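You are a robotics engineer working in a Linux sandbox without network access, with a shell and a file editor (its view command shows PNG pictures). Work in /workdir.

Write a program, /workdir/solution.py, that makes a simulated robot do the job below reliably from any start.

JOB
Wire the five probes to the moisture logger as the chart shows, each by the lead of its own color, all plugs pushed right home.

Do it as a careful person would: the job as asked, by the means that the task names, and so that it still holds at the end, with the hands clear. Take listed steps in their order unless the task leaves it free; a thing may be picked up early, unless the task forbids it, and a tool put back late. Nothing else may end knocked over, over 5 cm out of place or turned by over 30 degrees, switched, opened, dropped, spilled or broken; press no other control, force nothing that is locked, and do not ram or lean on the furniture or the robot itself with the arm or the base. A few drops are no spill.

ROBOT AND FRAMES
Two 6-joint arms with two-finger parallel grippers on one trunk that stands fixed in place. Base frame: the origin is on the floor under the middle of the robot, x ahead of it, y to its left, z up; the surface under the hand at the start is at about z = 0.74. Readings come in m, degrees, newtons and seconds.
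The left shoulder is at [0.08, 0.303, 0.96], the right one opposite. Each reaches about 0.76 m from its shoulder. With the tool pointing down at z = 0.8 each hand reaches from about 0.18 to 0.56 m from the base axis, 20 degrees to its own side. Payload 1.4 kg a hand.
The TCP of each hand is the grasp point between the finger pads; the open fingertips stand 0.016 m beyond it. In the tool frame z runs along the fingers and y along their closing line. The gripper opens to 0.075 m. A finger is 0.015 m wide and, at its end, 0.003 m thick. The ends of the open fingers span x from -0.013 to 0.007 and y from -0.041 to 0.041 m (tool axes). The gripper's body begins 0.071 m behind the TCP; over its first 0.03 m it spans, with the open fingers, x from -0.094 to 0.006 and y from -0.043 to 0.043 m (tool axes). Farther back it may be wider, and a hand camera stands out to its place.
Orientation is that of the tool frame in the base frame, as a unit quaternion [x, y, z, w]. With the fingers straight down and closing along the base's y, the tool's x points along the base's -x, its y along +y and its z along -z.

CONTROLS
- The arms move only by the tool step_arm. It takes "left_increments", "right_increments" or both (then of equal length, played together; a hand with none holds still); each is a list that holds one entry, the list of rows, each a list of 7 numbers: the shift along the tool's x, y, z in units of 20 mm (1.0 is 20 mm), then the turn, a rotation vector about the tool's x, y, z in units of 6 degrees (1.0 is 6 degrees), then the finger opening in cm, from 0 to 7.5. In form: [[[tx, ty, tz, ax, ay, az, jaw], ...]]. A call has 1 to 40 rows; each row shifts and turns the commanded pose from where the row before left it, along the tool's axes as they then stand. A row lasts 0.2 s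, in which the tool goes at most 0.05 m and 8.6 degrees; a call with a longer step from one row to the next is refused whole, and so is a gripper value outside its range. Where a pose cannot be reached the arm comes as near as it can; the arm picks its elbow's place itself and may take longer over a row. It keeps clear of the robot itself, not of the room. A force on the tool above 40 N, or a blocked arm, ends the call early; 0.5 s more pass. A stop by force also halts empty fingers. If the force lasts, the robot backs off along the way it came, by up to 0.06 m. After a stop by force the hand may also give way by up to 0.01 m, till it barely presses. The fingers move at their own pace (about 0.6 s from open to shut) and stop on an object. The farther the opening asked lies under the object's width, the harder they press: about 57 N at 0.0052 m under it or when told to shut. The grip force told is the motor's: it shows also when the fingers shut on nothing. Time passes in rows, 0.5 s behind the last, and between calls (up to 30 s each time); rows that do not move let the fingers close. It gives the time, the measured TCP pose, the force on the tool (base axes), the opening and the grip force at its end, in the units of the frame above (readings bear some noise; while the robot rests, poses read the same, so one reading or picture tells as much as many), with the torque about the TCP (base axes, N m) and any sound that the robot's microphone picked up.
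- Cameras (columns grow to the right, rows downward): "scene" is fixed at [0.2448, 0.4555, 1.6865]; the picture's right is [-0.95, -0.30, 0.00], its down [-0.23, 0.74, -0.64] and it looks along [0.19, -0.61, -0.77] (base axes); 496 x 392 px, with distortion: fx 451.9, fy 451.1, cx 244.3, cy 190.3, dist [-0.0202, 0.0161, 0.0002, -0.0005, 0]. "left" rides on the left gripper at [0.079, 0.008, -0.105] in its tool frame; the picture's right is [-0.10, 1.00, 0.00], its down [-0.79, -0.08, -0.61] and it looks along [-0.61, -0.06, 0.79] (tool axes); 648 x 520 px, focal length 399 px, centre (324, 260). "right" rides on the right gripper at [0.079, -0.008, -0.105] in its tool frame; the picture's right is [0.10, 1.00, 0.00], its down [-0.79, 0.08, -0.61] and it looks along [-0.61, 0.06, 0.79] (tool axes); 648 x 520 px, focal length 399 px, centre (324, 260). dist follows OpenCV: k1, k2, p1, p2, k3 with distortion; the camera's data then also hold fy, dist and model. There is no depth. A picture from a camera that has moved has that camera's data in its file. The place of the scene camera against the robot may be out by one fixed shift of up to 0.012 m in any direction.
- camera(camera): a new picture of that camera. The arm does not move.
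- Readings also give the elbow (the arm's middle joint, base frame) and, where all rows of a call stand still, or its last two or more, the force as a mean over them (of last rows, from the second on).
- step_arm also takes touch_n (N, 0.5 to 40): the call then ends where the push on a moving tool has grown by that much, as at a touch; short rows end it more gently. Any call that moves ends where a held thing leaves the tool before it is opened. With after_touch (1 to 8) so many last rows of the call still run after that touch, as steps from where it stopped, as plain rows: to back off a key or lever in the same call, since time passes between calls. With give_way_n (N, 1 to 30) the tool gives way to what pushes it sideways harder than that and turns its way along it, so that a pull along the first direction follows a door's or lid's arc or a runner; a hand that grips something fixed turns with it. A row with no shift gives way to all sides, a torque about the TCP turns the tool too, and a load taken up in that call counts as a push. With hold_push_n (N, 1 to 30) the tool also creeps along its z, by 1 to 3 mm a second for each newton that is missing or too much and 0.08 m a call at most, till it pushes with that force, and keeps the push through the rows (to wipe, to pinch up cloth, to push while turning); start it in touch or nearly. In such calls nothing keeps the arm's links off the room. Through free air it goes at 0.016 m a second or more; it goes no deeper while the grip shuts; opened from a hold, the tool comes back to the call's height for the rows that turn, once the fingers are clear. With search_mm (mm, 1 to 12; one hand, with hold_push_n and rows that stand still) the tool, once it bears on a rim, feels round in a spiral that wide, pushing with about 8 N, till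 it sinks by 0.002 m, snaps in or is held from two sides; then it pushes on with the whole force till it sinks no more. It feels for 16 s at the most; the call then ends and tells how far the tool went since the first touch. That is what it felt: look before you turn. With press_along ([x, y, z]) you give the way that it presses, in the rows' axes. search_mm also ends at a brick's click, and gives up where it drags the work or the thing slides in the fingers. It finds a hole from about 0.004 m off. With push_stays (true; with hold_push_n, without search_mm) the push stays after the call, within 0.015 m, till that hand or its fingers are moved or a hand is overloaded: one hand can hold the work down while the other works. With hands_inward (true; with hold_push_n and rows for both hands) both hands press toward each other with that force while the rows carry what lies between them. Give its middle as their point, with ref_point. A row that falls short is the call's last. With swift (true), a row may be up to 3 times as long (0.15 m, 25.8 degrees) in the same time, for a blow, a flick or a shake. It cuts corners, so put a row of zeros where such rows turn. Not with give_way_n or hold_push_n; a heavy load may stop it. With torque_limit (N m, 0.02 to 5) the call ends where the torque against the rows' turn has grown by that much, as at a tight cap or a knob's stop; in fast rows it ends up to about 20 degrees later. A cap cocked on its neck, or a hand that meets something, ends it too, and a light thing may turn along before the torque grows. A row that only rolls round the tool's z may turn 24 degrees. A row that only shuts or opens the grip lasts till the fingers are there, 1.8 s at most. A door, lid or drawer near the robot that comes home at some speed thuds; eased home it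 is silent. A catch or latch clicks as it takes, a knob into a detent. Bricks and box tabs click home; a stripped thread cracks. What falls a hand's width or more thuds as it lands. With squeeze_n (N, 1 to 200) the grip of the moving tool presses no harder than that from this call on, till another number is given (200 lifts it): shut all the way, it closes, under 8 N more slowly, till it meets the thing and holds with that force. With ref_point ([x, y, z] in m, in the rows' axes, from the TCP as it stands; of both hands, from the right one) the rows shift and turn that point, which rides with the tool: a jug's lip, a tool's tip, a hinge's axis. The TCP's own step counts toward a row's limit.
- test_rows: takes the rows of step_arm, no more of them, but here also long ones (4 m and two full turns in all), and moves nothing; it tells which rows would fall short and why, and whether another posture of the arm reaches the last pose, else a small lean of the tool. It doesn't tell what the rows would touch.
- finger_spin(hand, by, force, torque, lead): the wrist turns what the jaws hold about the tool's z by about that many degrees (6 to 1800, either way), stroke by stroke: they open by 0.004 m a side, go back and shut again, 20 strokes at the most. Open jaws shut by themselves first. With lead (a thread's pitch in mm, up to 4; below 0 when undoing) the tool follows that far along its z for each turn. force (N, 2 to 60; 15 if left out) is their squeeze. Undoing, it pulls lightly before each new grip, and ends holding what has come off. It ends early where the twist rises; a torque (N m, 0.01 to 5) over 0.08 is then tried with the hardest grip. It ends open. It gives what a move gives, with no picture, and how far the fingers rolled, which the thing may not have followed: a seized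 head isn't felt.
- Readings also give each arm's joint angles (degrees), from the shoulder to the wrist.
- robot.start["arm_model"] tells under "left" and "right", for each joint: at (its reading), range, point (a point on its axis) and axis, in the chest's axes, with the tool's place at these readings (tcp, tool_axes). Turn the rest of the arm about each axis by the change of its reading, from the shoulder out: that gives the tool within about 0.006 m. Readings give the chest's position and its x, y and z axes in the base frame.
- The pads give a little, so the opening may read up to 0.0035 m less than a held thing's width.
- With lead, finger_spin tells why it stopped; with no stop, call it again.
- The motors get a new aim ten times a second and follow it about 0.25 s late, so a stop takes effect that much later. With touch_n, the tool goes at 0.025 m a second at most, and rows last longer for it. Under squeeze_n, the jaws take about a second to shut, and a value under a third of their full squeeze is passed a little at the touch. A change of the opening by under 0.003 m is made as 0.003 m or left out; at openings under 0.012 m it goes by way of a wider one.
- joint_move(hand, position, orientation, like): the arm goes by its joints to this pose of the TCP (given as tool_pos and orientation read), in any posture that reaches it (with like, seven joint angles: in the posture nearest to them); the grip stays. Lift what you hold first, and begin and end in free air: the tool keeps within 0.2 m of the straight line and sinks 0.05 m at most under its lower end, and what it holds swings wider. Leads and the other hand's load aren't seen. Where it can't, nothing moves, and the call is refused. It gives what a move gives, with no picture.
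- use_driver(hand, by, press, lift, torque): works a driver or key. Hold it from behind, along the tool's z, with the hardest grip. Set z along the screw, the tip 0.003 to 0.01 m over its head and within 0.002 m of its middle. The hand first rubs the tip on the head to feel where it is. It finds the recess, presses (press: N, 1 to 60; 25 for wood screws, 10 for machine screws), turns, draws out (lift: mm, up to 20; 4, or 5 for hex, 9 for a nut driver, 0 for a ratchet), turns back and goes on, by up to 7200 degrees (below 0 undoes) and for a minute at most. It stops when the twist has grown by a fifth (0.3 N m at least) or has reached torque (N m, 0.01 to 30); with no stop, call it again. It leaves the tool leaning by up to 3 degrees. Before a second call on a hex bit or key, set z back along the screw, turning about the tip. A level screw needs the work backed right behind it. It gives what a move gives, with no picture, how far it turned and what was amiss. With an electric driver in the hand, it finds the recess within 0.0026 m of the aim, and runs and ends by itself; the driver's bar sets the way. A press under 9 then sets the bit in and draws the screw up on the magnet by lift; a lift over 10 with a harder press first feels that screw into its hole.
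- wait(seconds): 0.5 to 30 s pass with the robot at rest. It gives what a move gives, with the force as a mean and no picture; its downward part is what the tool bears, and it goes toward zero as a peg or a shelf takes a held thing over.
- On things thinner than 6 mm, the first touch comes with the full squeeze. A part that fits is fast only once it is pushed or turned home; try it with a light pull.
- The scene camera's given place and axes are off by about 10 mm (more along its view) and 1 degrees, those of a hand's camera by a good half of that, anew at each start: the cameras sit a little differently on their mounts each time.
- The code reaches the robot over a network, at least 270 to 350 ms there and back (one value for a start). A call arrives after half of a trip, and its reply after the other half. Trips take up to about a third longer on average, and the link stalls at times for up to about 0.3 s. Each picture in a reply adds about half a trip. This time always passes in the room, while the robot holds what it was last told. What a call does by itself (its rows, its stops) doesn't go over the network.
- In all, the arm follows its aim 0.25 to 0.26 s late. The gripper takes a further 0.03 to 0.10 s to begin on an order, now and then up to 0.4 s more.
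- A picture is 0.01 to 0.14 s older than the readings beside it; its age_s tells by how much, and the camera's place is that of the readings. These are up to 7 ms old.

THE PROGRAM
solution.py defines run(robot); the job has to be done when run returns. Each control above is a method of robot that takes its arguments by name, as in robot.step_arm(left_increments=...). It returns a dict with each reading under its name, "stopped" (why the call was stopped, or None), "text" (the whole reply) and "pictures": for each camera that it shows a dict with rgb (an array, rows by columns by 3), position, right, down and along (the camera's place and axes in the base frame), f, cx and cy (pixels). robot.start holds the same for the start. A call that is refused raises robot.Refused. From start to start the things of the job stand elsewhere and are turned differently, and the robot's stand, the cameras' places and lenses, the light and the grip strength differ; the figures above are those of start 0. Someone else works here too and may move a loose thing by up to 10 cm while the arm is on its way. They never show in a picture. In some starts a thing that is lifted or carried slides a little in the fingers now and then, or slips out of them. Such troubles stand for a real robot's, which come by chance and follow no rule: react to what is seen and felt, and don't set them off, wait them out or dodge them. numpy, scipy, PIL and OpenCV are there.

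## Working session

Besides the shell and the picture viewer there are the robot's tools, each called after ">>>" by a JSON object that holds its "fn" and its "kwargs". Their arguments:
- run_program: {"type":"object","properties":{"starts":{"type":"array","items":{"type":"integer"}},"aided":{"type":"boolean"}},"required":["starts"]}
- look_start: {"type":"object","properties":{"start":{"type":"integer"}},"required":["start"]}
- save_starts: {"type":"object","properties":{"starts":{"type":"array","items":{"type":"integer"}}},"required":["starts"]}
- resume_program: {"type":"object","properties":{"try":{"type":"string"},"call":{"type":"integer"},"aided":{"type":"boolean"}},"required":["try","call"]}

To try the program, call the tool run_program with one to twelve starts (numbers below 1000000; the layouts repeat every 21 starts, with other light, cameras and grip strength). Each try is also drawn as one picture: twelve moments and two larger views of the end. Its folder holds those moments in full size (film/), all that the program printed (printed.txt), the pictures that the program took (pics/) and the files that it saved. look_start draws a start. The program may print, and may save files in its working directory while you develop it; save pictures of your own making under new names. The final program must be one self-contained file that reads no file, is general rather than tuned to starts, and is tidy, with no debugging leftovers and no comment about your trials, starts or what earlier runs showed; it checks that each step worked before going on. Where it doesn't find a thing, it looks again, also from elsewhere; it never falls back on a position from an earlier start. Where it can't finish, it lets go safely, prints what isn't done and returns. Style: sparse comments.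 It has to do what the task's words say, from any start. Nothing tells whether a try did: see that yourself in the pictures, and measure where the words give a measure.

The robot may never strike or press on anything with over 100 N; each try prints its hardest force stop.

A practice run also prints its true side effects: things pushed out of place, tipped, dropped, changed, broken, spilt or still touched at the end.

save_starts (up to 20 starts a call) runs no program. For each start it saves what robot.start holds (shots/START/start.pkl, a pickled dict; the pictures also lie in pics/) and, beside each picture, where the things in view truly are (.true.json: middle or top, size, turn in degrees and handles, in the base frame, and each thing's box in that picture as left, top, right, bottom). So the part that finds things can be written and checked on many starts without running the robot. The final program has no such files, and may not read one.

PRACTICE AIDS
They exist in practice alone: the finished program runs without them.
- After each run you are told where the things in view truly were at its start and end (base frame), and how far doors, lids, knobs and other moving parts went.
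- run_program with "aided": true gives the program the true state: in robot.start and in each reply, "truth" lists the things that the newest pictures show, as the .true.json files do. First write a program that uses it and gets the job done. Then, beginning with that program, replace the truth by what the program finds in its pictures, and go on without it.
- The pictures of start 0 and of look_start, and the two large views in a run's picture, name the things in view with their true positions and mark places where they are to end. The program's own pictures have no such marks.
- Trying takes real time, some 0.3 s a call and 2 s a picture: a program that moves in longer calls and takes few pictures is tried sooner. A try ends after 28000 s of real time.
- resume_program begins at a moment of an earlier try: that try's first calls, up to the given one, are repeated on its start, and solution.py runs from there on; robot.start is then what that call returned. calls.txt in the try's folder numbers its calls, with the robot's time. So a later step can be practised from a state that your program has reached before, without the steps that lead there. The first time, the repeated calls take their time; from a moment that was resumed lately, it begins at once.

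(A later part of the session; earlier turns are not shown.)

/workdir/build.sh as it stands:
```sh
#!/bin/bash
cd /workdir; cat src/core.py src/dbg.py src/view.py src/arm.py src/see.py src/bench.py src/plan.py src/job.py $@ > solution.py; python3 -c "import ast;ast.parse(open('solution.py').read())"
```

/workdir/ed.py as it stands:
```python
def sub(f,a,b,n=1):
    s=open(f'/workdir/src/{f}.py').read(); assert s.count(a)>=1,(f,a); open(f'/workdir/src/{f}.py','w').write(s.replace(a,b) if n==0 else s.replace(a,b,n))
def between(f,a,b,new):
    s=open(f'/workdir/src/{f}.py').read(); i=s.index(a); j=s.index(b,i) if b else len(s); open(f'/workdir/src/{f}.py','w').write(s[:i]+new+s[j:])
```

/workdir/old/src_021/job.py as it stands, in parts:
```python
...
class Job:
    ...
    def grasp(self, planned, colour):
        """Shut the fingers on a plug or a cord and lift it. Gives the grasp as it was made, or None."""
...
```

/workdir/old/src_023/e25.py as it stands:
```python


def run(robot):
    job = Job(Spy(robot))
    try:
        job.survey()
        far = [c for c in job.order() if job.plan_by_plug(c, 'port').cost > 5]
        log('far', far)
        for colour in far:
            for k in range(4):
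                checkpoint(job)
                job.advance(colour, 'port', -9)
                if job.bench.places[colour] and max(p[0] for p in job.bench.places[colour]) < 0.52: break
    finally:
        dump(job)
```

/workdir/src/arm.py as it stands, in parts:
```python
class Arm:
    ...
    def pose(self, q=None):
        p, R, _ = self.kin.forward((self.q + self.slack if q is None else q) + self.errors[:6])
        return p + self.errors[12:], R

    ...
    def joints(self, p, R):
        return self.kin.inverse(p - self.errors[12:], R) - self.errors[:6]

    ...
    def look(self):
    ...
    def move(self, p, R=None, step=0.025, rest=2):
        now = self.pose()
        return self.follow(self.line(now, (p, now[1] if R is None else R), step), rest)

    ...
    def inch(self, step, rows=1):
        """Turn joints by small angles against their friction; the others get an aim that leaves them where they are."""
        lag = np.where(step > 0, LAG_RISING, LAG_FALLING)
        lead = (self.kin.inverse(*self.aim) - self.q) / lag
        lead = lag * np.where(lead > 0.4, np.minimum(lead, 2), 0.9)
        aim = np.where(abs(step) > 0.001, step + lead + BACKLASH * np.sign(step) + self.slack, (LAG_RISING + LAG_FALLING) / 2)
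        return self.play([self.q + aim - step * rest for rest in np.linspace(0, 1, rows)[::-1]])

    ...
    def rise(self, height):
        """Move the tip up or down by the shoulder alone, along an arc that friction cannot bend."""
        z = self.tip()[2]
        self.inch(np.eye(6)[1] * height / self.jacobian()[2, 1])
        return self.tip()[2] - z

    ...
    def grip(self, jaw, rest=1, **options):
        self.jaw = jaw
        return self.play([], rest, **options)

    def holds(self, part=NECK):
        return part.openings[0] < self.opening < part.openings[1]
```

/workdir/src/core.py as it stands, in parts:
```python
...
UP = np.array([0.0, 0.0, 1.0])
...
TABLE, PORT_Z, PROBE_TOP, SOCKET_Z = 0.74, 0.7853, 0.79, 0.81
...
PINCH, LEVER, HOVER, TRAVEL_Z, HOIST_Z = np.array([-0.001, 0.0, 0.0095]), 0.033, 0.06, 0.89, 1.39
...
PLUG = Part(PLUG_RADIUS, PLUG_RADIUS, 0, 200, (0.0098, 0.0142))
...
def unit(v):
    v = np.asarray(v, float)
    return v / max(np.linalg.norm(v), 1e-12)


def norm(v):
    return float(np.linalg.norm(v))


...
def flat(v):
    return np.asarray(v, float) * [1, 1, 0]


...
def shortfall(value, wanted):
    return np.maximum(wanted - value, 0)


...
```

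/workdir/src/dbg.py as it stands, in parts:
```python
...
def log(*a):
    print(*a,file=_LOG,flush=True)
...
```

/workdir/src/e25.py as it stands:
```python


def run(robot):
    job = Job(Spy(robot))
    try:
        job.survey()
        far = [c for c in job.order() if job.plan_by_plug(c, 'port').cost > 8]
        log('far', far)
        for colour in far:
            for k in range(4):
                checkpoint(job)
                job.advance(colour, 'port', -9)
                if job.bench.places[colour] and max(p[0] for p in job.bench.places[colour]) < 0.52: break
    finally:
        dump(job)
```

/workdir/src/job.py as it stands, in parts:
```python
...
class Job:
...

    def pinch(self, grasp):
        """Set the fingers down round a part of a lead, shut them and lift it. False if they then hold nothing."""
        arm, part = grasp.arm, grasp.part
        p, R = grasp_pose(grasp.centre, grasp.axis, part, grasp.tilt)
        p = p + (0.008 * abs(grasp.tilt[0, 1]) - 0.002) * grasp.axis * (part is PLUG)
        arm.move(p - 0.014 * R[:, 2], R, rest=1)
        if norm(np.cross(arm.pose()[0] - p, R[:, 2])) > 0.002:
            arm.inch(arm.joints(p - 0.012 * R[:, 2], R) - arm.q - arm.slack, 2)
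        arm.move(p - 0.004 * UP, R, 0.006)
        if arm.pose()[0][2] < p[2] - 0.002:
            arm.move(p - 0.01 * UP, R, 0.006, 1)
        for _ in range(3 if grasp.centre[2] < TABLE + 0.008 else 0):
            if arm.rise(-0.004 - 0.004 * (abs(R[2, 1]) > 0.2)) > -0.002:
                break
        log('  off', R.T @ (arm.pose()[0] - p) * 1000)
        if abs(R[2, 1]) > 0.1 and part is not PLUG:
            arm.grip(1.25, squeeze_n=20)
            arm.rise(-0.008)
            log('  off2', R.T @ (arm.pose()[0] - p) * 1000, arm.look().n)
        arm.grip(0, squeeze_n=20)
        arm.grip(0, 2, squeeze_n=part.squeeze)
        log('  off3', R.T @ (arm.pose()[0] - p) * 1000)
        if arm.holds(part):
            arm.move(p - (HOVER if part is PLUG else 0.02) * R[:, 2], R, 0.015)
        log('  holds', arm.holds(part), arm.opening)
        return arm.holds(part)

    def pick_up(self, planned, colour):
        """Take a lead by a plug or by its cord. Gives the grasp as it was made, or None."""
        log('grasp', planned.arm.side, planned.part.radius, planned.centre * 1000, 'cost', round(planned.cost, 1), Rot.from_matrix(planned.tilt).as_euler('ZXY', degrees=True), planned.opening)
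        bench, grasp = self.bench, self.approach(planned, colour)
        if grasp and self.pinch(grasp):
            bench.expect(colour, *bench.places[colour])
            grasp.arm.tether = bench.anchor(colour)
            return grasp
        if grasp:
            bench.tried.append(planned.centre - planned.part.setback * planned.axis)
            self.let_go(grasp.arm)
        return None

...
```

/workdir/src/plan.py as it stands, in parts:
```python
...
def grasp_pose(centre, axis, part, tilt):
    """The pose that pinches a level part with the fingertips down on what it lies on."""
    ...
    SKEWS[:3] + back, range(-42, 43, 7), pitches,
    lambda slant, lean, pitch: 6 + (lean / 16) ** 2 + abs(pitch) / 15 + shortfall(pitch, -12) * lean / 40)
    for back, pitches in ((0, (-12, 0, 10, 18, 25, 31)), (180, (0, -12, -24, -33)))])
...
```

```bash
cd /workdir && python3 dg.py 024 | cut -c1-260
```

```text
== runs/024_start12
55 r (651,-390>67)(695,-409>63)v1 port:inf GRn[180,35,0][-2,2,1][-2,4,3][-1,3,5] put[418,-367] HO
80 g (656,-198>61)(700,-218>61)v1 port:inf GR[180,24,-12][-1,2,1][0,4,4] put[409,-47] HO
== runs/024_start14
54 r (657,-472>73)(702,-486>72)v1 port:inf GR[180,24,-12][-6,2,4][-7,-7,3] MISS
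72 r (657,-472>73)(701,-486>72)v1 port:inf GRn[180,42,0][-2,1,2][-2,5,4][-1,9,7] MISS
90 r (659,-471>72)(704,-486>72)v1 port:inf tr0.32 r (663,-472>73)(701,-488>72)v3 port:inf GRn[-162,35,0][-1,1,0][-1,5,3][-1,6,6] MISS
114 r (667,-474>70)(705,-486>72)v1 port:inf tr0.4 r (663,-476>69)(701,-488>70)v3 port:inf DRAG[605,-625,742]
131 g (668,-136>66)(710,-155>66)v1 port:inf GRn[180,28,-12][0,4,0][1,7,2][2,8,4] STOP@148 MISS
151 g (663,-130>68)(712,-151>67)v1 port:inf tr0.26 g (660,-136>66)(708,-157>63)v3 port:inf GRc[0,-8,24] ! replan 19.2[2,3,-1][1,-1,4][2,1,5] MISS
175 g (662,-133>70)(712,-154>65)v1 port:inf tr0.26 g (660,-136>68)(708,-157>63)v3 port:inf GRc[162,15,-12][1,-1,3][2,1,4][2,-4,4] MISS
198 g (662,-132>72)(710,-154>70)v1 port:inf tr0.26 g (663,-135>71)(711,-156>62)v3 port:inf GRn[162,42,0][-2,-1,0][-1,3,3][-1,4,5] MISS
== runs/024_start15
57 w (620,663>110)(573,650>108)v2 port:inf GLn[0,-35,0][1,2,1][2,-2,4][2,-3,5] put[416,94] HO
== runs/024_start5
55 g (685,-99>67)v2 port:inf tr0.2 tr0.27 g (687,-98>69)(644,-81>68)v6 port:inf GRn[-18,-28,18][-2,4,0][-4,0,3][-4,3,4] put[420,-386] HO
96 w (710,86>62)(752,62>61)v1 port:inf GLn[0,-42,10][-2,3,1][-3,-1,3][-3,-1,4] MISS
116 w (714,87>63)(755,64>62)v1 port:inf tr0.43 w (709,87>62)(750,65>60)v3 port:inf GLn[180,42,0][-1,-2,2][-2,2,4][-2,1,5] put[429,-46] HO
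== runs/024_start6
55 g (629,-114>110)(675,-98>110)v1 port:inf GRn[0,-35,0][-2,3,-2][-2,1,1][-2,0,3] put[420,-61] HO
```

```bash
cd /workdir && grep -h "off2" runs/024_start14/log.txt runs/024_start5/log.txt; cat nv.py; sed -n '/^CHECKPOINT 72/,/^CHECKPOINT 90/p' runs/024_start14/log.txt | cut -c1-200
```

```text
  off2 [-2.2  4.8  3.9] 86
  off2 [-0.6  5.2  3.4] 110
  off2 [0.9 6.8 2. ] 145
  off2 [ 0.6 -1.   4.5] 171
  off2 [2.5 1.4 4. ] 194
  off2 [-0.8  3.3  3.4] 218
  off2 [-3.5  0.2  3. ] 84
  off2 [-3.1 -1.1  3.3] 112
  off2 [-1.9  1.7  4.2] 136
from dev import *
# nv.py run:n ... : the first picture at or after call n
ims=[];labels=[]
for a in sys.argv[1:]:
    if ':' not in a: continue
    run,ns=a.split(':'); run=run.replace('.','_start')
    N=[d['n'] for d in pickle.load(open(f'runs/{run}/state.pkl','rb'))['views']]
    want={min(n for n in N if n>=int(x)) for x in ns.split(',')}
    job,V=load(run,want)
    for v in V: ims.append(bgr(v)[:400,64:584]); labels.append(f'{run[9:]}:{v.n}')
mont(ims,'v/a.png',3,0.85,labels)
CHECKPOINT 72
#73 right t 218.1 p [ 546.6 -443.9  896.4] lag [-0.3 -1.4  0.5 -0.9  0.8  0.7] F [11.3 -4.   1.8] open 75.2 0.1 elbow 61.9 61.9 
#74 pic right p [ 546.6 -443.9  896.4]
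located red [ 657.  -472.4  746.5][28.9 95.7] [ 701.2 -486.8  746.5][30.6 95.2] 1 views TRUE [ 643. -482.  746.]90 [ 687. -497.  746.]90
plan red port inf
  by plug right [ 657.  -472.4  746.5] 29.5 54.2
  by plug right [ 657.  -472.4  746.5] 20.5 45.3
  by plug right [ 701.2 -486.8  746.5] 15.2 40.0
grasp right 0.003 [ 701.2 -486.8  746.5] cost 15.2 [180.  42.   0.] 0.024
#76 right t 226.5 p [ 647.6 -492.5  799.2] lag [ 0.3  0.8  1.2 -1.2  0.8 -0.7] F [ 2.4 -1.   2.3] open 24.0 0.2 elbow 74.0 74.0 
#77 pic right p [ 646.2 -496.6  799.2]
  seen 77 (array([-3. , -3.4,  0. ]), array([31.4, 94.9]))
#78 right t 228.9 p [ 667.9 -512.8  779.1] lag [-0.2  1.   0.  -0.1  0.7 -0.5] F [-13.    3.7   1.8] open 24.0 0.1 elbow 62.7 62.7 
#79 pic right p [ 669.4 -508.4  779.1]
  seen 79 (array([2. , 1.9, 0. ]), array([36.6, 93.1]))
#80 right t 230.8 p [ 677.8 -501.3  770.8] lag [ 0.3  1.3 -0.9  0.7  1.3  1.1] F [-14.1   2.9   4.1] open 24.0 0.1 elbow 57.7 57.7 
#81 right t 232.5 p [ 673.7 -507.8  765.3] lag [ 0.4  1.4 -1.1  0.8  0.8  0.8] F [-12.7   2.    3.4] open 24.0 0.1 elbow 57.2 57.3 
#82 right t 234.3 p [ 682.5 -512.7  755.1] lag [-0.4  1.4 -1.6  1.3 -0.6 -0.7] F [-13.6   4.3   3.9] open 24.0 0.1 elbow 51.7 51.9 
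#83 right t 235.8 p [ 683.6 -507.3  754.1] lag [-0.1  2.   0.  -0.4  0.  -0.1] F [-14.7   4.3   5.3] open 24.0 0.2 elbow 51.9 51.7 
  off [-2.3  1.2  2. ]
#84 right t 237.1 p [ 682.3 -506.9  750.5] lag [-0.1  1.8 -0.4  0.1 -0.2 -0.1] F [-9.2  2.8  5.1] open 12.8 0.1 elbow 52.1 52.1 
#85 right t 238.6 p [ 682.3 -506.9  750.3] lag [-0.   2.5 -0.2  0.  -0.  -0. ] F [-12.7   3.9   6.3] open 12.8 0.0 elbow 52.0 52.1 
#86 pic right p [ 682.3 -506.9  750.3]
  off2 [-2.2  4.8  3.9] 86
#87 right t 240.6 p [ 680.3 -507.4  745.2] lag [ 0.   2.1 -0.4  0.3 -0.2 -0. ] F [-6.8  1.5  5.1] open 0.0 39.2 elbow 52.2 52.3 
#88 right t 241.8 p [ 680.3 -507.4  745.2] lag [ 0.   2.1 -0.4  0.3 -0.2 -0. ] F [-7.3  1.8  5. ] open 0.0 39.8 elbow 52.2 52.3 
  off3 [-1.   9.4  6.6]
  holds False 0.0
#89 right t 243.1 p [ 688.8 -509.5  753.8] lag [-0.   2.   0.3  2.2 -0.5  0. ] F [-7.   1.3  6. ] open 24.0 0.1 elbow 51.6 51.6 
#90 right t 245.1 p [ 691.7 -510.5  806.1] lag [-0.  -1.2 -0.8  1.5 -0.5  0.2] F [ 2.9 -0.4 -2.3] open 24.0 0.0 elbow 52.0 52.1 
CHECKPOINT 90
```

```bash
cd /workdir && python3 nv.py 024.14:79,86,110,145,171,194,218 024.5:112,136
```

```text
(no output)
```

View /workdir/v/a.png

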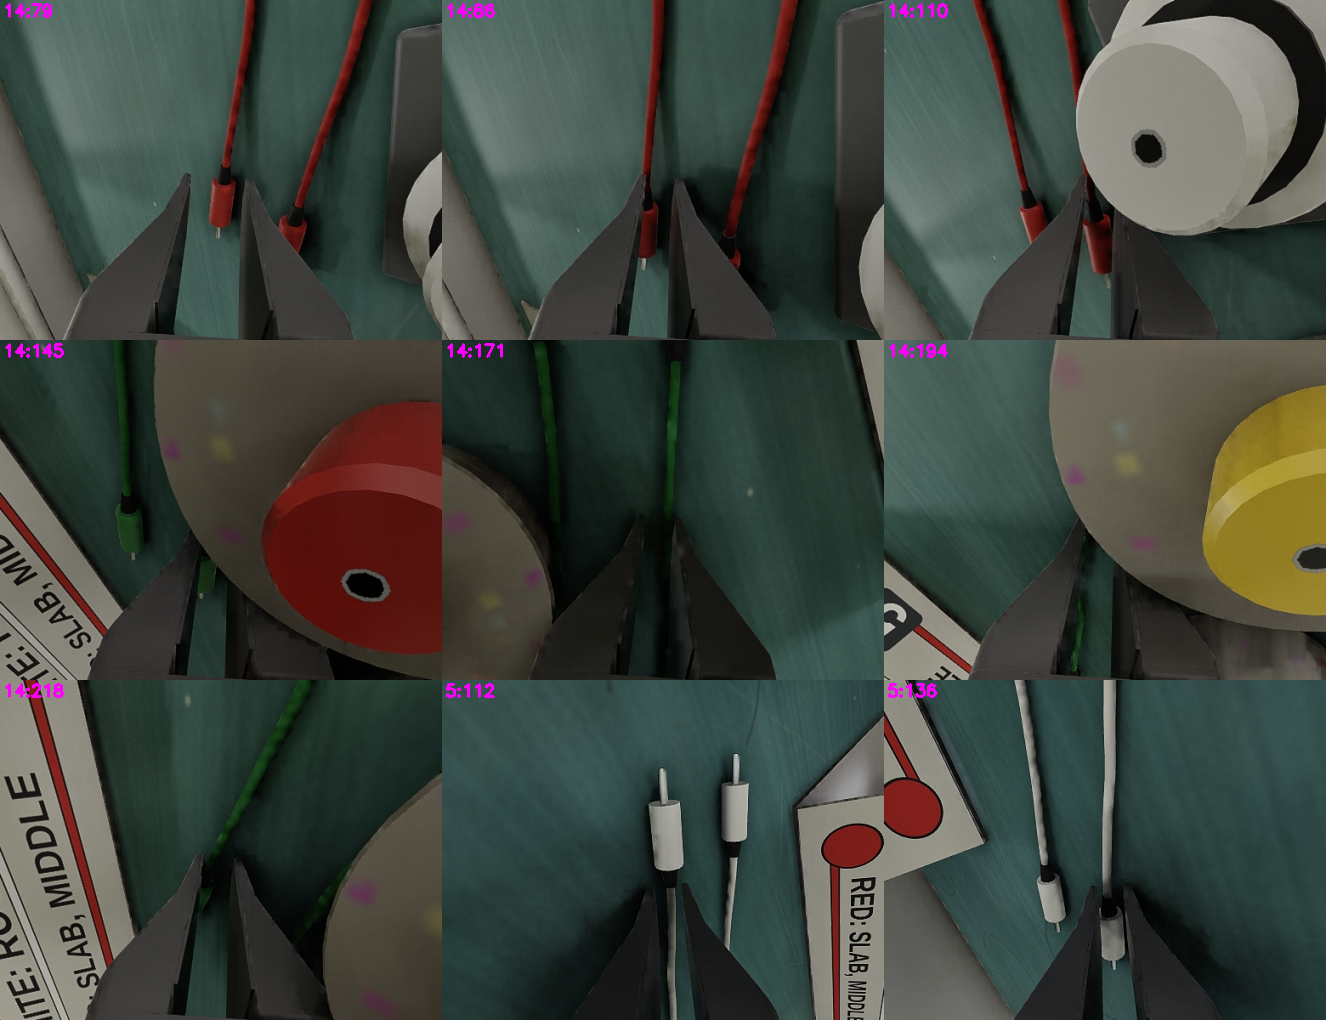

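```bash
cd /workdir && grep -h "^#148" runs/024_start14/log.txt | cut -c1-400; cat > e1.py <<'EOF'
from ed import *
sub('job','''        if abs(R[2, 1]) > 0.1 and part is not PLUG:
            arm.grip(1.25, squeeze_n=20)
            arm.rise(-0.008)
''','''        if abs(R[2, 1]) > (0.25 if part is PLUG else 0.1) and grasp.centre[2] < TABLE + 0.008:
            # The lower finger slides up to the part, or the upper one would shut over it.
            upper = R[:, 1] * np.sign(R[2, 1])
            arm.move(p + (grasp.opening / 2 - part.radius) * upper + 0.005 * unit(flat(upper)) - 0.008 * UP, R, 0.005)
            arm.rise(-0.006)
''')
EOF
python3 e1.py; echo "{'limit':260}" > param; ./build.sh src/e25.py
```

```text
#148 right t 387.3 p [ 646.3 -161.4  771.5] lag [-0.2 -2.1  1.7 -0.1 -0.7  0.6] F [ 3.9  1.3 -0.6] open 0.4 0.2 elbow 48.5 48.3 ['stopped in row 5 (right hand): the held thing left the tool; the commanded pose is now the measured one']
```

>>> {"fn": "run_program", "kwargs": {"starts": [14,5,35], "aided": true}}

```text
start 14: the program ran to its end; ended at 438 s after 171 calls; force stops 0; side effects: none; picture: runs/025_start14/film.png
truly, at the start (base frame, m): blue probe lead middle [0.393, -0.576, 0.743]; blue probe plug middle [0.379, -0.449, 0.746], turned 2.0 degrees; blue probe plug middle [0.427, -0.453, 0.746], turned 26.0 degrees; green probe lead middle [0.627, -0.271, 0.743]; green probe plug middle [0.657, -0.146, 0.746], turned 155.0 degrees; green probe plug middle [0.7, -0.166, 0.746], turned 145.0 degrees; yellow probe lead middle [0.416, -0.001, 0.743]; yellow probe plug middle [0.401, 0.126, 0.746], turned 28.0 degrees; yellow probe plug middle [0.449, 0.122, 0.746], turned 7.0 degrees; white probe lead middle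 [0.613, 0.112, 0.743]; white probe plug middle [0.589, 0.241, 0.746], turned 161.0 degrees; white probe plug middle [0.636, 0.232, 0.746], turned 161.0 degrees; red probe lead middle [0.624, -0.608, 0.743]; red probe plug middle [0.642, -0.481, 0.746], turned 20.0 degrees; red probe plug middle [0.687, -0.497, 0.746], turned 151.0 degrees; moisture logger middle [0.425, -0.22, 0.762], turned -90.0 degrees
truly, at the end (base frame, m): blue probe lead middle [0.38, -0.567, 0.743]; blue probe plug middle [0.374, -0.448, 0.747], turned -18.0 degrees; blue probe plug middle [0.431, -0.441, 0.747], turned 153.0 degrees; green probe lead middle [0.471, -0.534, 0.745]; green probe plug middle [0.503, -0.74, 0.747], turned -156.0 degrees; green probe plug middle [0.379, -0.473, 0.747], turned 139.0 degrees; yellow probe lead middle [0.416, -0.001, 0.743]; yellow probe plug middle [0.401, 0.126, 0.746], turned 28.0 degrees; yellow probe plug middle [0.449, 0.122, 0.746], turned 7.0 degrees; white probe lead middle [0.613, 0.112, 0.743]; white probe plug middle [0.589, 0.241, 0.746], turned 161.0 degrees; white probe plug middle [0.636, 0.232, 0.746], turned 161.0 degrees; red probe lead middle [0.62, -0.607, 0.743]; red probe plug middle [0.605, -0.473, 0.746], turned 145.0 degrees; red probe plug middle [0.684, -0.495, 0.747], turned 15.0 degrees; door slab core middle [0.538, -0.389, 0.775], turned -81.0 degrees

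start 5: the program ran to its end; ended at 519 s after 185 calls; force stops 0; side effects: none; picture: runs/025_start5/film.png
truly, at the start (base frame, m): blue probe lead middle [0.448, -0.598, 0.743]; blue probe plug middle [0.386, -0.487, 0.746], turned 25.0 degrees; blue probe plug middle [0.431, -0.472, 0.746], turned 49.0 degrees; green probe lead middle [0.641, -0.21, 0.743]; green probe plug middle [0.653, -0.081, 0.746], turned 154.0 degrees; green probe plug middle [0.698, -0.099, 0.746], turned 152.0 degrees; yellow probe lead middle [0.436, 0.0, 0.743]; yellow probe plug middle [0.385, 0.117, 0.746], turned 45.0 degrees; yellow probe plug middle [0.431, 0.127, 0.746], turned 24.0 degrees; white probe lead middle [0.684, -0.037, 0.743]; white probe plug middle [0.722, 0.085, 0.746], turned 125.0 degrees; white probe plug middle [0.765, 0.062, 0.746], turned 138.0 degrees; red probe lead middle [0.66, -0.611, 0.743]; red probe plug middle [0.636, -0.486, 0.746], turned 39.0 degrees; red probe plug middle [0.684, -0.486, 0.746], turned 170.0 degrees; air probe stand middle [0.52, -0.485, 0.775], turned -92.0 degrees
truly, at the end (base frame, m): blue probe lead middle [0.448, -0.598, 0.743]; blue probe plug middle [0.386, -0.487, 0.747], turned 26.0 degrees; blue probe plug middle [0.431, -0.472, 0.747], turned 179.0 degrees; green probe lead middle [0.448, -0.602, 0.747]; green probe plug middle [0.612, -0.712, 0.747], turned 73.0 degrees; green probe plug middle [0.434, -0.422, 0.749], turned -55.0 degrees; yellow probe lead middle [0.436, 0.0, 0.743]; yellow probe plug middle [0.385, 0.117, 0.746], turned 45.0 degrees; yellow probe plug middle [0.431, 0.127, 0.746], turned 24.0 degrees; white probe lead middle [0.681, -0.034, 0.743]; white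 probe plug middle [0.707, 0.097, 0.746], turned 153.0 degrees; white probe plug middle [0.764, 0.061, 0.747], turned 145.0 degrees; red probe lead middle [0.66, -0.611, 0.743]; red probe plug middle [0.636, -0.486, 0.746], turned 39.0 degrees; red probe plug middle [0.684, -0.486, 0.746], turned 170.0 degrees; oak test block middle [0.526, 0.097, 0.775], turned -104.0 degrees

start 35: the program ran to its end; ended at 422 s after 162 calls; force stops 0; side effects: none; picture: runs/025_start35/film.png
truly, at the start (base frame, m): blue probe lead middle [0.393, -0.576, 0.743]; blue probe plug middle [0.379, -0.449, 0.746], turned 2.0 degrees; blue probe plug middle [0.427, -0.453, 0.746], turned 26.0 degrees; green probe lead middle [0.627, -0.271, 0.743]; green probe plug middle [0.657, -0.146, 0.746], turned 155.0 degrees; green probe plug middle [0.7, -0.166, 0.746], turned 145.0 degrees; yellow probe lead middle [0.416, -0.001, 0.743]; yellow probe plug middle [0.401, 0.126, 0.746], turned 28.0 degrees; yellow probe plug middle [0.449, 0.122, 0.746], turned 7.0 degrees; white probe plug middle [0.589, 0.241, 0.746], turned 161.0 degrees; white probe plug middle [0.636, 0.232, 0.746], turned 161.0 degrees; red probe lead middle [0.624, -0.608, 0.743]; red probe plug middle [0.642, -0.481, 0.746], turned 20.0 degrees; red probe plug middle [0.687, -0.497, 0.746], turned 151.0 degrees; moisture logger middle [0.425, -0.22, 0.762], turned -90.0 degrees; long walnut block middle [0.402, 0.645, 0.749], turned -91.0 degrees
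truly, at the end (base frame, m): blue probe lead middle [0.393, -0.576, 0.743]; blue probe plug middle [0.379, -0.449, 0.746], turned 2.0 degrees; blue probe plug middle [0.426, -0.453, 0.746], turned 0.0 degrees; green probe lead middle [0.467, -0.578, 0.747]; green probe plug middle [0.462, -0.406, 0.748], turned -131.0 degrees; green probe plug middle [0.63, -0.664, 0.747], turned -111.0 degrees; yellow probe lead middle [0.416, -0.001, 0.743]; yellow probe plug middle [0.401, 0.126, 0.746], turned 28.0 degrees; yellow probe plug middle [0.449, 0.122, 0.746], turned 7.0 degrees; white probe lead middle [0.613, 0.112, 0.743]; red probe lead middle [0.543, -0.617, 0.743]; red probe plug middle [0.637, -0.545, 0.746], turned 126.0 degrees; red probe plug middle [0.654, -0.548, 0.746], turned 128.0 degrees; door slab core middle [0.545, -0.385, 0.775], turned -85.0 degrees; air probe stand middle [0.547, -0.528, 0.775], turned -88.0 degrees; moisture logger middle [0.425, -0.22, 0.762], turned -90.0 degrees
```

```bash
cd /workdir && python3 dg.py 025 | cut -c1-260; grep "off2" runs/025_start*/log.txt
```

```text
== runs/025_start14
54 r (660,-471>72)(706,-485>72)v1 port:inf GRn[180,42,0][-1,-1,2][0,-19,6][1,-15,9] MISS
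73 r (661,-471>73)(702,-484>73)v1 port:inf tr0.47 r (660,-474>71)(703,-483>71)v3 port:inf GRn[-162,35,0][1,2,-2][-3,-24,4][-2,-23,5] MISS
97 r (657,-470>72)(703,-485>74)v1 port:inf GR[180,24,-12][2,5,1][3,-2,3] STOP@113[2,-11,-3] MISS
116 r (677,-478>64)v1 port:inf tr0.46 r (679,-480>60)(702,-483>75)v3 port:inf GRn[180,35,0][0,2,1][-1,-6,20][-3,-15,18] MISS
139 g (671,-128>67)(713,-148>70)v1 port:inf tr0.27 g (669,-136>66)(712,-155>62)v3 port:inf GRc[0,-15,24][-2,1,3][1,12,7][0,10,9] HO
== runs/025_start35
54 r (655,-474>71)(699,-489>71)v1 port:inf GR[180,24,-12][1,-3,0][2,1,3][1,-7,2] MISS
73 r (656,-471>72)(702,-486>71)v1 port:inf GRn[180,42,0][0,2,2][1,-16,8][1,-16,9] MISS
91 r (656,-469>72)(702,-484>70)v1 port:inf tr0.46 r (660,-471>72)(703,-487>71)v3 port:inf GRn[-162,35,0][-2,1,1][0,-13,7][0,-7,12] MISS
115 r (660,-474>73)(702,-484>70)v1 port:inf tr0.46 r (665,-476>73)(704,-488>70)v3 port:inf DRAG[601,-648,742]
136 g (665,-130>68)(707,-149>59)v1 port:inf GRn[180,28,-12][2,2,2][2,-9,8][4,-4,10] put[472,-372] HO
== runs/025_start5
55 g (686,-100>66)v2 port:inf tr0.19 tr0.42 g (684,-101>67)(640,-83>66)v6 port:inf GRn[-18,-28,18][-1,2,-1][-1,15,6][-2,14,9] put[419,-387] HO
96 w (712,85>62)(754,60>60)v1 port:inf GLn[0,-42,0][0,3,1][0,11,8][1,9,9] STOP@115 MISS
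118 w (714,87>64)(755,63>61)v1 port:inf tr0.43 w (715,90>64)(756,67>58)v3 port:inf DRAG[722,111,742]
135 w (684,106>80)(755,64>61)v1 port:inf GLn[180,35,0][2,4,4][2,-16,5][1,-12,9] MISS
154 w (689,101>76)(753,62>61)v1 port:inf tr0.16 tr0.47 w (758,66>57)(694,105>73)v6 port:inf GLn[180,35,0][1,4,5][2,-13,6][2,-9,11] MISS
runs/025_start14/log.txt:  off2 [  0.1 -19.3   6.4] 69
runs/025_start14/log.txt:  off2 [ -2.6 -23.9   3.6] 93
runs/025_start14/log.txt:  off2 [ 2.9 -2.4  2.6] 111
runs/025_start14/log.txt:  off2 [-1.  -5.6 19.7] 136
runs/025_start14/log.txt:  off2 [ 0.7 11.5  6.9] 160
runs/025_start35/log.txt:  off2 [1.7 1.  3.1] 70
runs/025_start35/log.txt:  off2 [  0.7 -16.4   8.4] 87
runs/025_start35/log.txt:  off2 [ -0.  -12.9   7.1] 111
runs/025_start35/log.txt:  off2 [ 2.2 -8.6  7.6] 151
runs/025_start5/log.txt:  off2 [-1.  15.4  5.8] 84
runs/025_start5/log.txt:  off2 [ 0.2 11.4  7.8] 112
runs/025_start5/log.txt:  off2 [  1.6 -16.    5.4] 150
runs/025_start5/log.txt:  off2 [  1.7 -13.1   5.7] 181
```

```bash
cd /workdir && python3 nv.py 025.14:69,93,111,136 025.35:70,87,111 025.5:112,150,181,84 025.35:151; sed -n '/^CHECKPOINT 54/,/^CHECKPOINT 73/p' runs/025_start14/log.txt | cut -c1-200 | tail -22
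```

```text
#59 right t 185.7 p [ 653.4 -490.3  801. ] lag [ 0.1  0.9  1.5 -1.7  0.6 -0.7] F [-0.1  0.1  1.8] open 24.0 0.1 elbow 71.7 71.7 
#60 pic right p [ 653.4 -490.3  801. ]
  seen 60 (array([-1.8,  2.2,  0. ]), array([36.3, 93.2]))
#61 right t 188.1 p [ 676.2 -492.   778.2] lag [ 0.   1.1 -0.3  0.1  0.8  0.5] F [-12.9   1.9   2.5] open 24.0 0.0 elbow 59.4 59.3 
#62 pic right p [ 676.2 -492.   778.2]
  seen 62 (array([-0.2, -2.2,  0. ]), array([29.1, 95.7]))
#63 right t 190.1 p [ 678.2 -506.7  768.4] lag [-0.3  1.1 -0.7 -1.3 -1.3 -1.3] F [-12.1   3.5   4.1] open 24.0 0.1 elbow 57.3 57.1 
#64 right t 192.1 p [ 691.3 -509.1  757.9] lag [-0.2  1.1 -0.2  0.2 -0.6 -0.6] F [-15.    4.6   3.1] open 24.0 0.1 elbow 49.9 49.9 
#65 right t 193.5 p [ 690.2 -508.3  755.5] lag [-0.1  1.7 -0.5  0.1 -0.1  0. ] F [-10.2   2.5   4.8] open 24.0 0.0 elbow 50.3 50.2 
#66 right t 195.0 p [ 690.3 -507.5  755.3] lag [-0.1  2.5 -0.3  0.  -0.1 -0.1] F [-13.    3.5   7. ] open 24.0 0.0 elbow 50.2 50.3 
  off [-1.1 -0.6  2. ]
#67 right t 196.7 p [ 706.3 -513.5  767.3] lag [-0.2  1.7 -0.7  1.7 -0.4 -0.7] F [-5.2  1.7  2.3] open 24.0 0.1 elbow 41.0 40.9 
#68 right t 198.2 p [ 706.  -513.5  764.6] lag [-0.1  1.7  0.5 -0.4 -0.1 -0.1] F [-6.4  1.8  3.6] open 24.0 0.0 elbow 40.4 40.2 
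#69 pic right p [ 706.  -513.5  764.6]
  off2 [  0.1 -19.3   6.4] 69
#70 right t 200.7 p [ 704.6 -513.8  759.7] lag [-0.   1.2  0.5 -0.3 -0.1 -0. ] F [-5.6  2.7  3.2] open 0.0 33.4 elbow 40.2 40.2 
#71 right t 202.0 p [ 704.5 -513.8  759.4] lag [-0.   1.1  0.7 -0.4 -0.3 -0.1] F [-6.6  2.2  3.8] open 0.0 34.1 elbow 40.2 40.0 
  off3 [  0.8 -14.9   9.4]
  holds False 0.0
#72 right t 203.3 p [ 705.8 -514.2  760.9] lag [-0.   1.2  0.5  0.2 -0.4  0. ] F [-6.6  1.1  3.8] open 24.0 0.1 elbow 40.3 40.2 
#73 right t 205.2 p [ 707.5 -514.9  808. ] lag [ 0.  -1.9 -0.3  0.9 -0.2 -0. ] F [-1.4  1.1 -3.5] open 24.0 0.1 elbow 40.1 39.8 
CHECKPOINT 73
```

View /workdir/v/a.png

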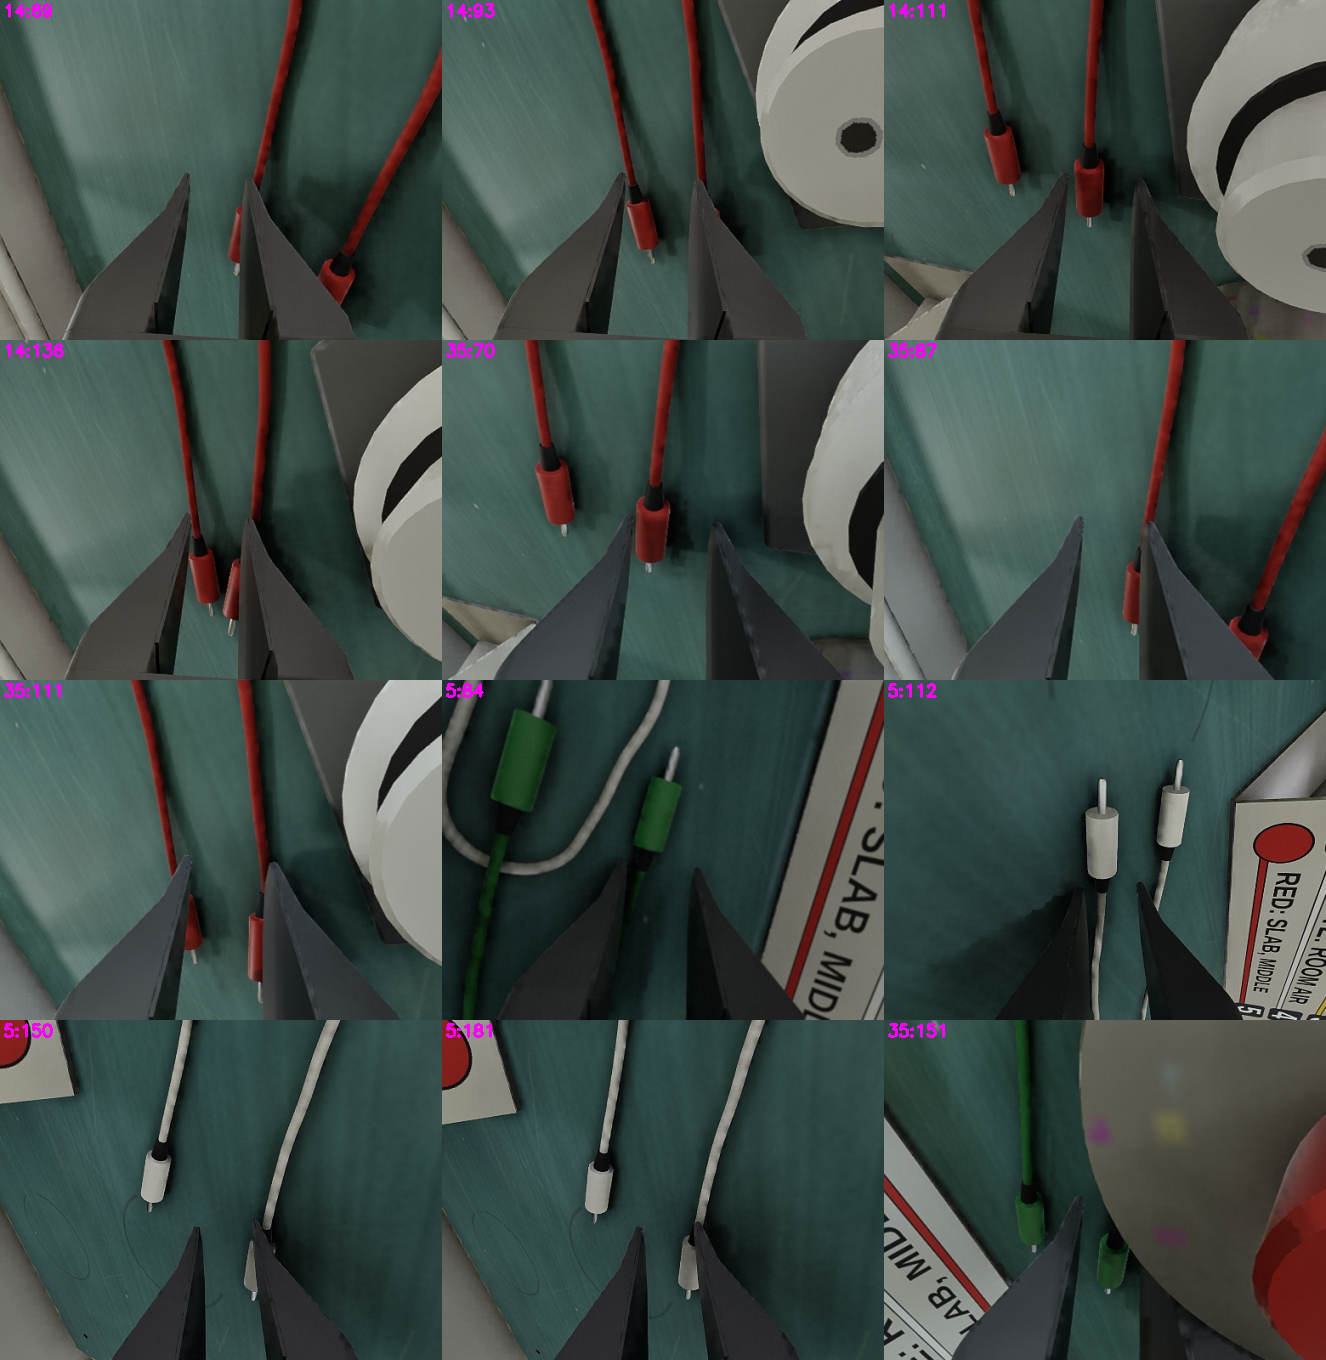

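```bash
cd /workdir && cat > e1.py <<'EOF'
from ed import *
between('job','    def pinch(self','    def pick_up(','''    def pinch(self, grasp):
        """Set the fingers down round a part of a lead, shut them and lift it. False if they then hold nothing."""
        arm, part = grasp.arm, grasp.part
        p, R = grasp_pose(grasp.centre, grasp.axis, part, grasp.tilt)
        p = p + (0.008 * abs(grasp.tilt[0, 1]) - 0.002) * grasp.axis * (part is PLUG)
        # A leaning hand shuts toward its lower finger, which stays where it stands on the table.
        p = p + R[:, 1] * np.clip(0.9 * R[2, 1], -0.5, 0.5) * min(grasp.opening / 2 - part.radius, 0.009)
        arm.move(p - 0.014 * R[:, 2], R, rest=1)
        if norm(np.cross(arm.pose()[0] - p, R[:, 2])) > 0.002:
            arm.inch(arm.joints(p - 0.012 * R[:, 2], R) - arm.q - arm.slack, 2)
        arm.move(p - 0.004 * UP, R, 0.006)
        if arm.pose()[0][2] < p[2] - 0.002:
            arm.move(p - 0.01 * UP, R, 0.006, 1)
        for _ in range(3 if grasp.centre[2] < TABLE + 0.008 else 0):
            if arm.rise(-0.004 - 0.004 * (abs(R[2, 1]) > 0.2)) > -0.002:
                break
        log('  off', R.T @ (arm.pose()[0] - p) * 1000)
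        if abs(R[2, 1]) > 0.1 and part is not PLUG:
            arm.grip(1.25, squeeze_n=20)
            arm.rise(-0.006)
            log('  off2', R.T @ (arm.pose()[0] - p) * 1000, arm.look().n)
        arm.grip(0, squeeze_n=20)
        arm.grip(0, 2, squeeze_n=part.squeeze)
        log('  off3', R.T @ (arm.pose()[0] - p) * 1000)
        if arm.holds(part):
            arm.move(p - (HOVER if part is PLUG else 0.02) * R[:, 2], R, 0.015)
        log('  holds', arm.holds(part), arm.opening)
        return arm.holds(part)

''')
sub('plan','6 + (lean / 16) ** 2 + abs(pitch) / 15 + shortfall(pitch, -12) * lean / 40','6 + (lean / 22) ** 4 + abs(pitch) / 15 + shortfall(pitch, -12) * lean / 40')
EOF
python3 e1.py; echo "{'limit':1400}" > param; ./build.sh
```

```text
(no output)
```

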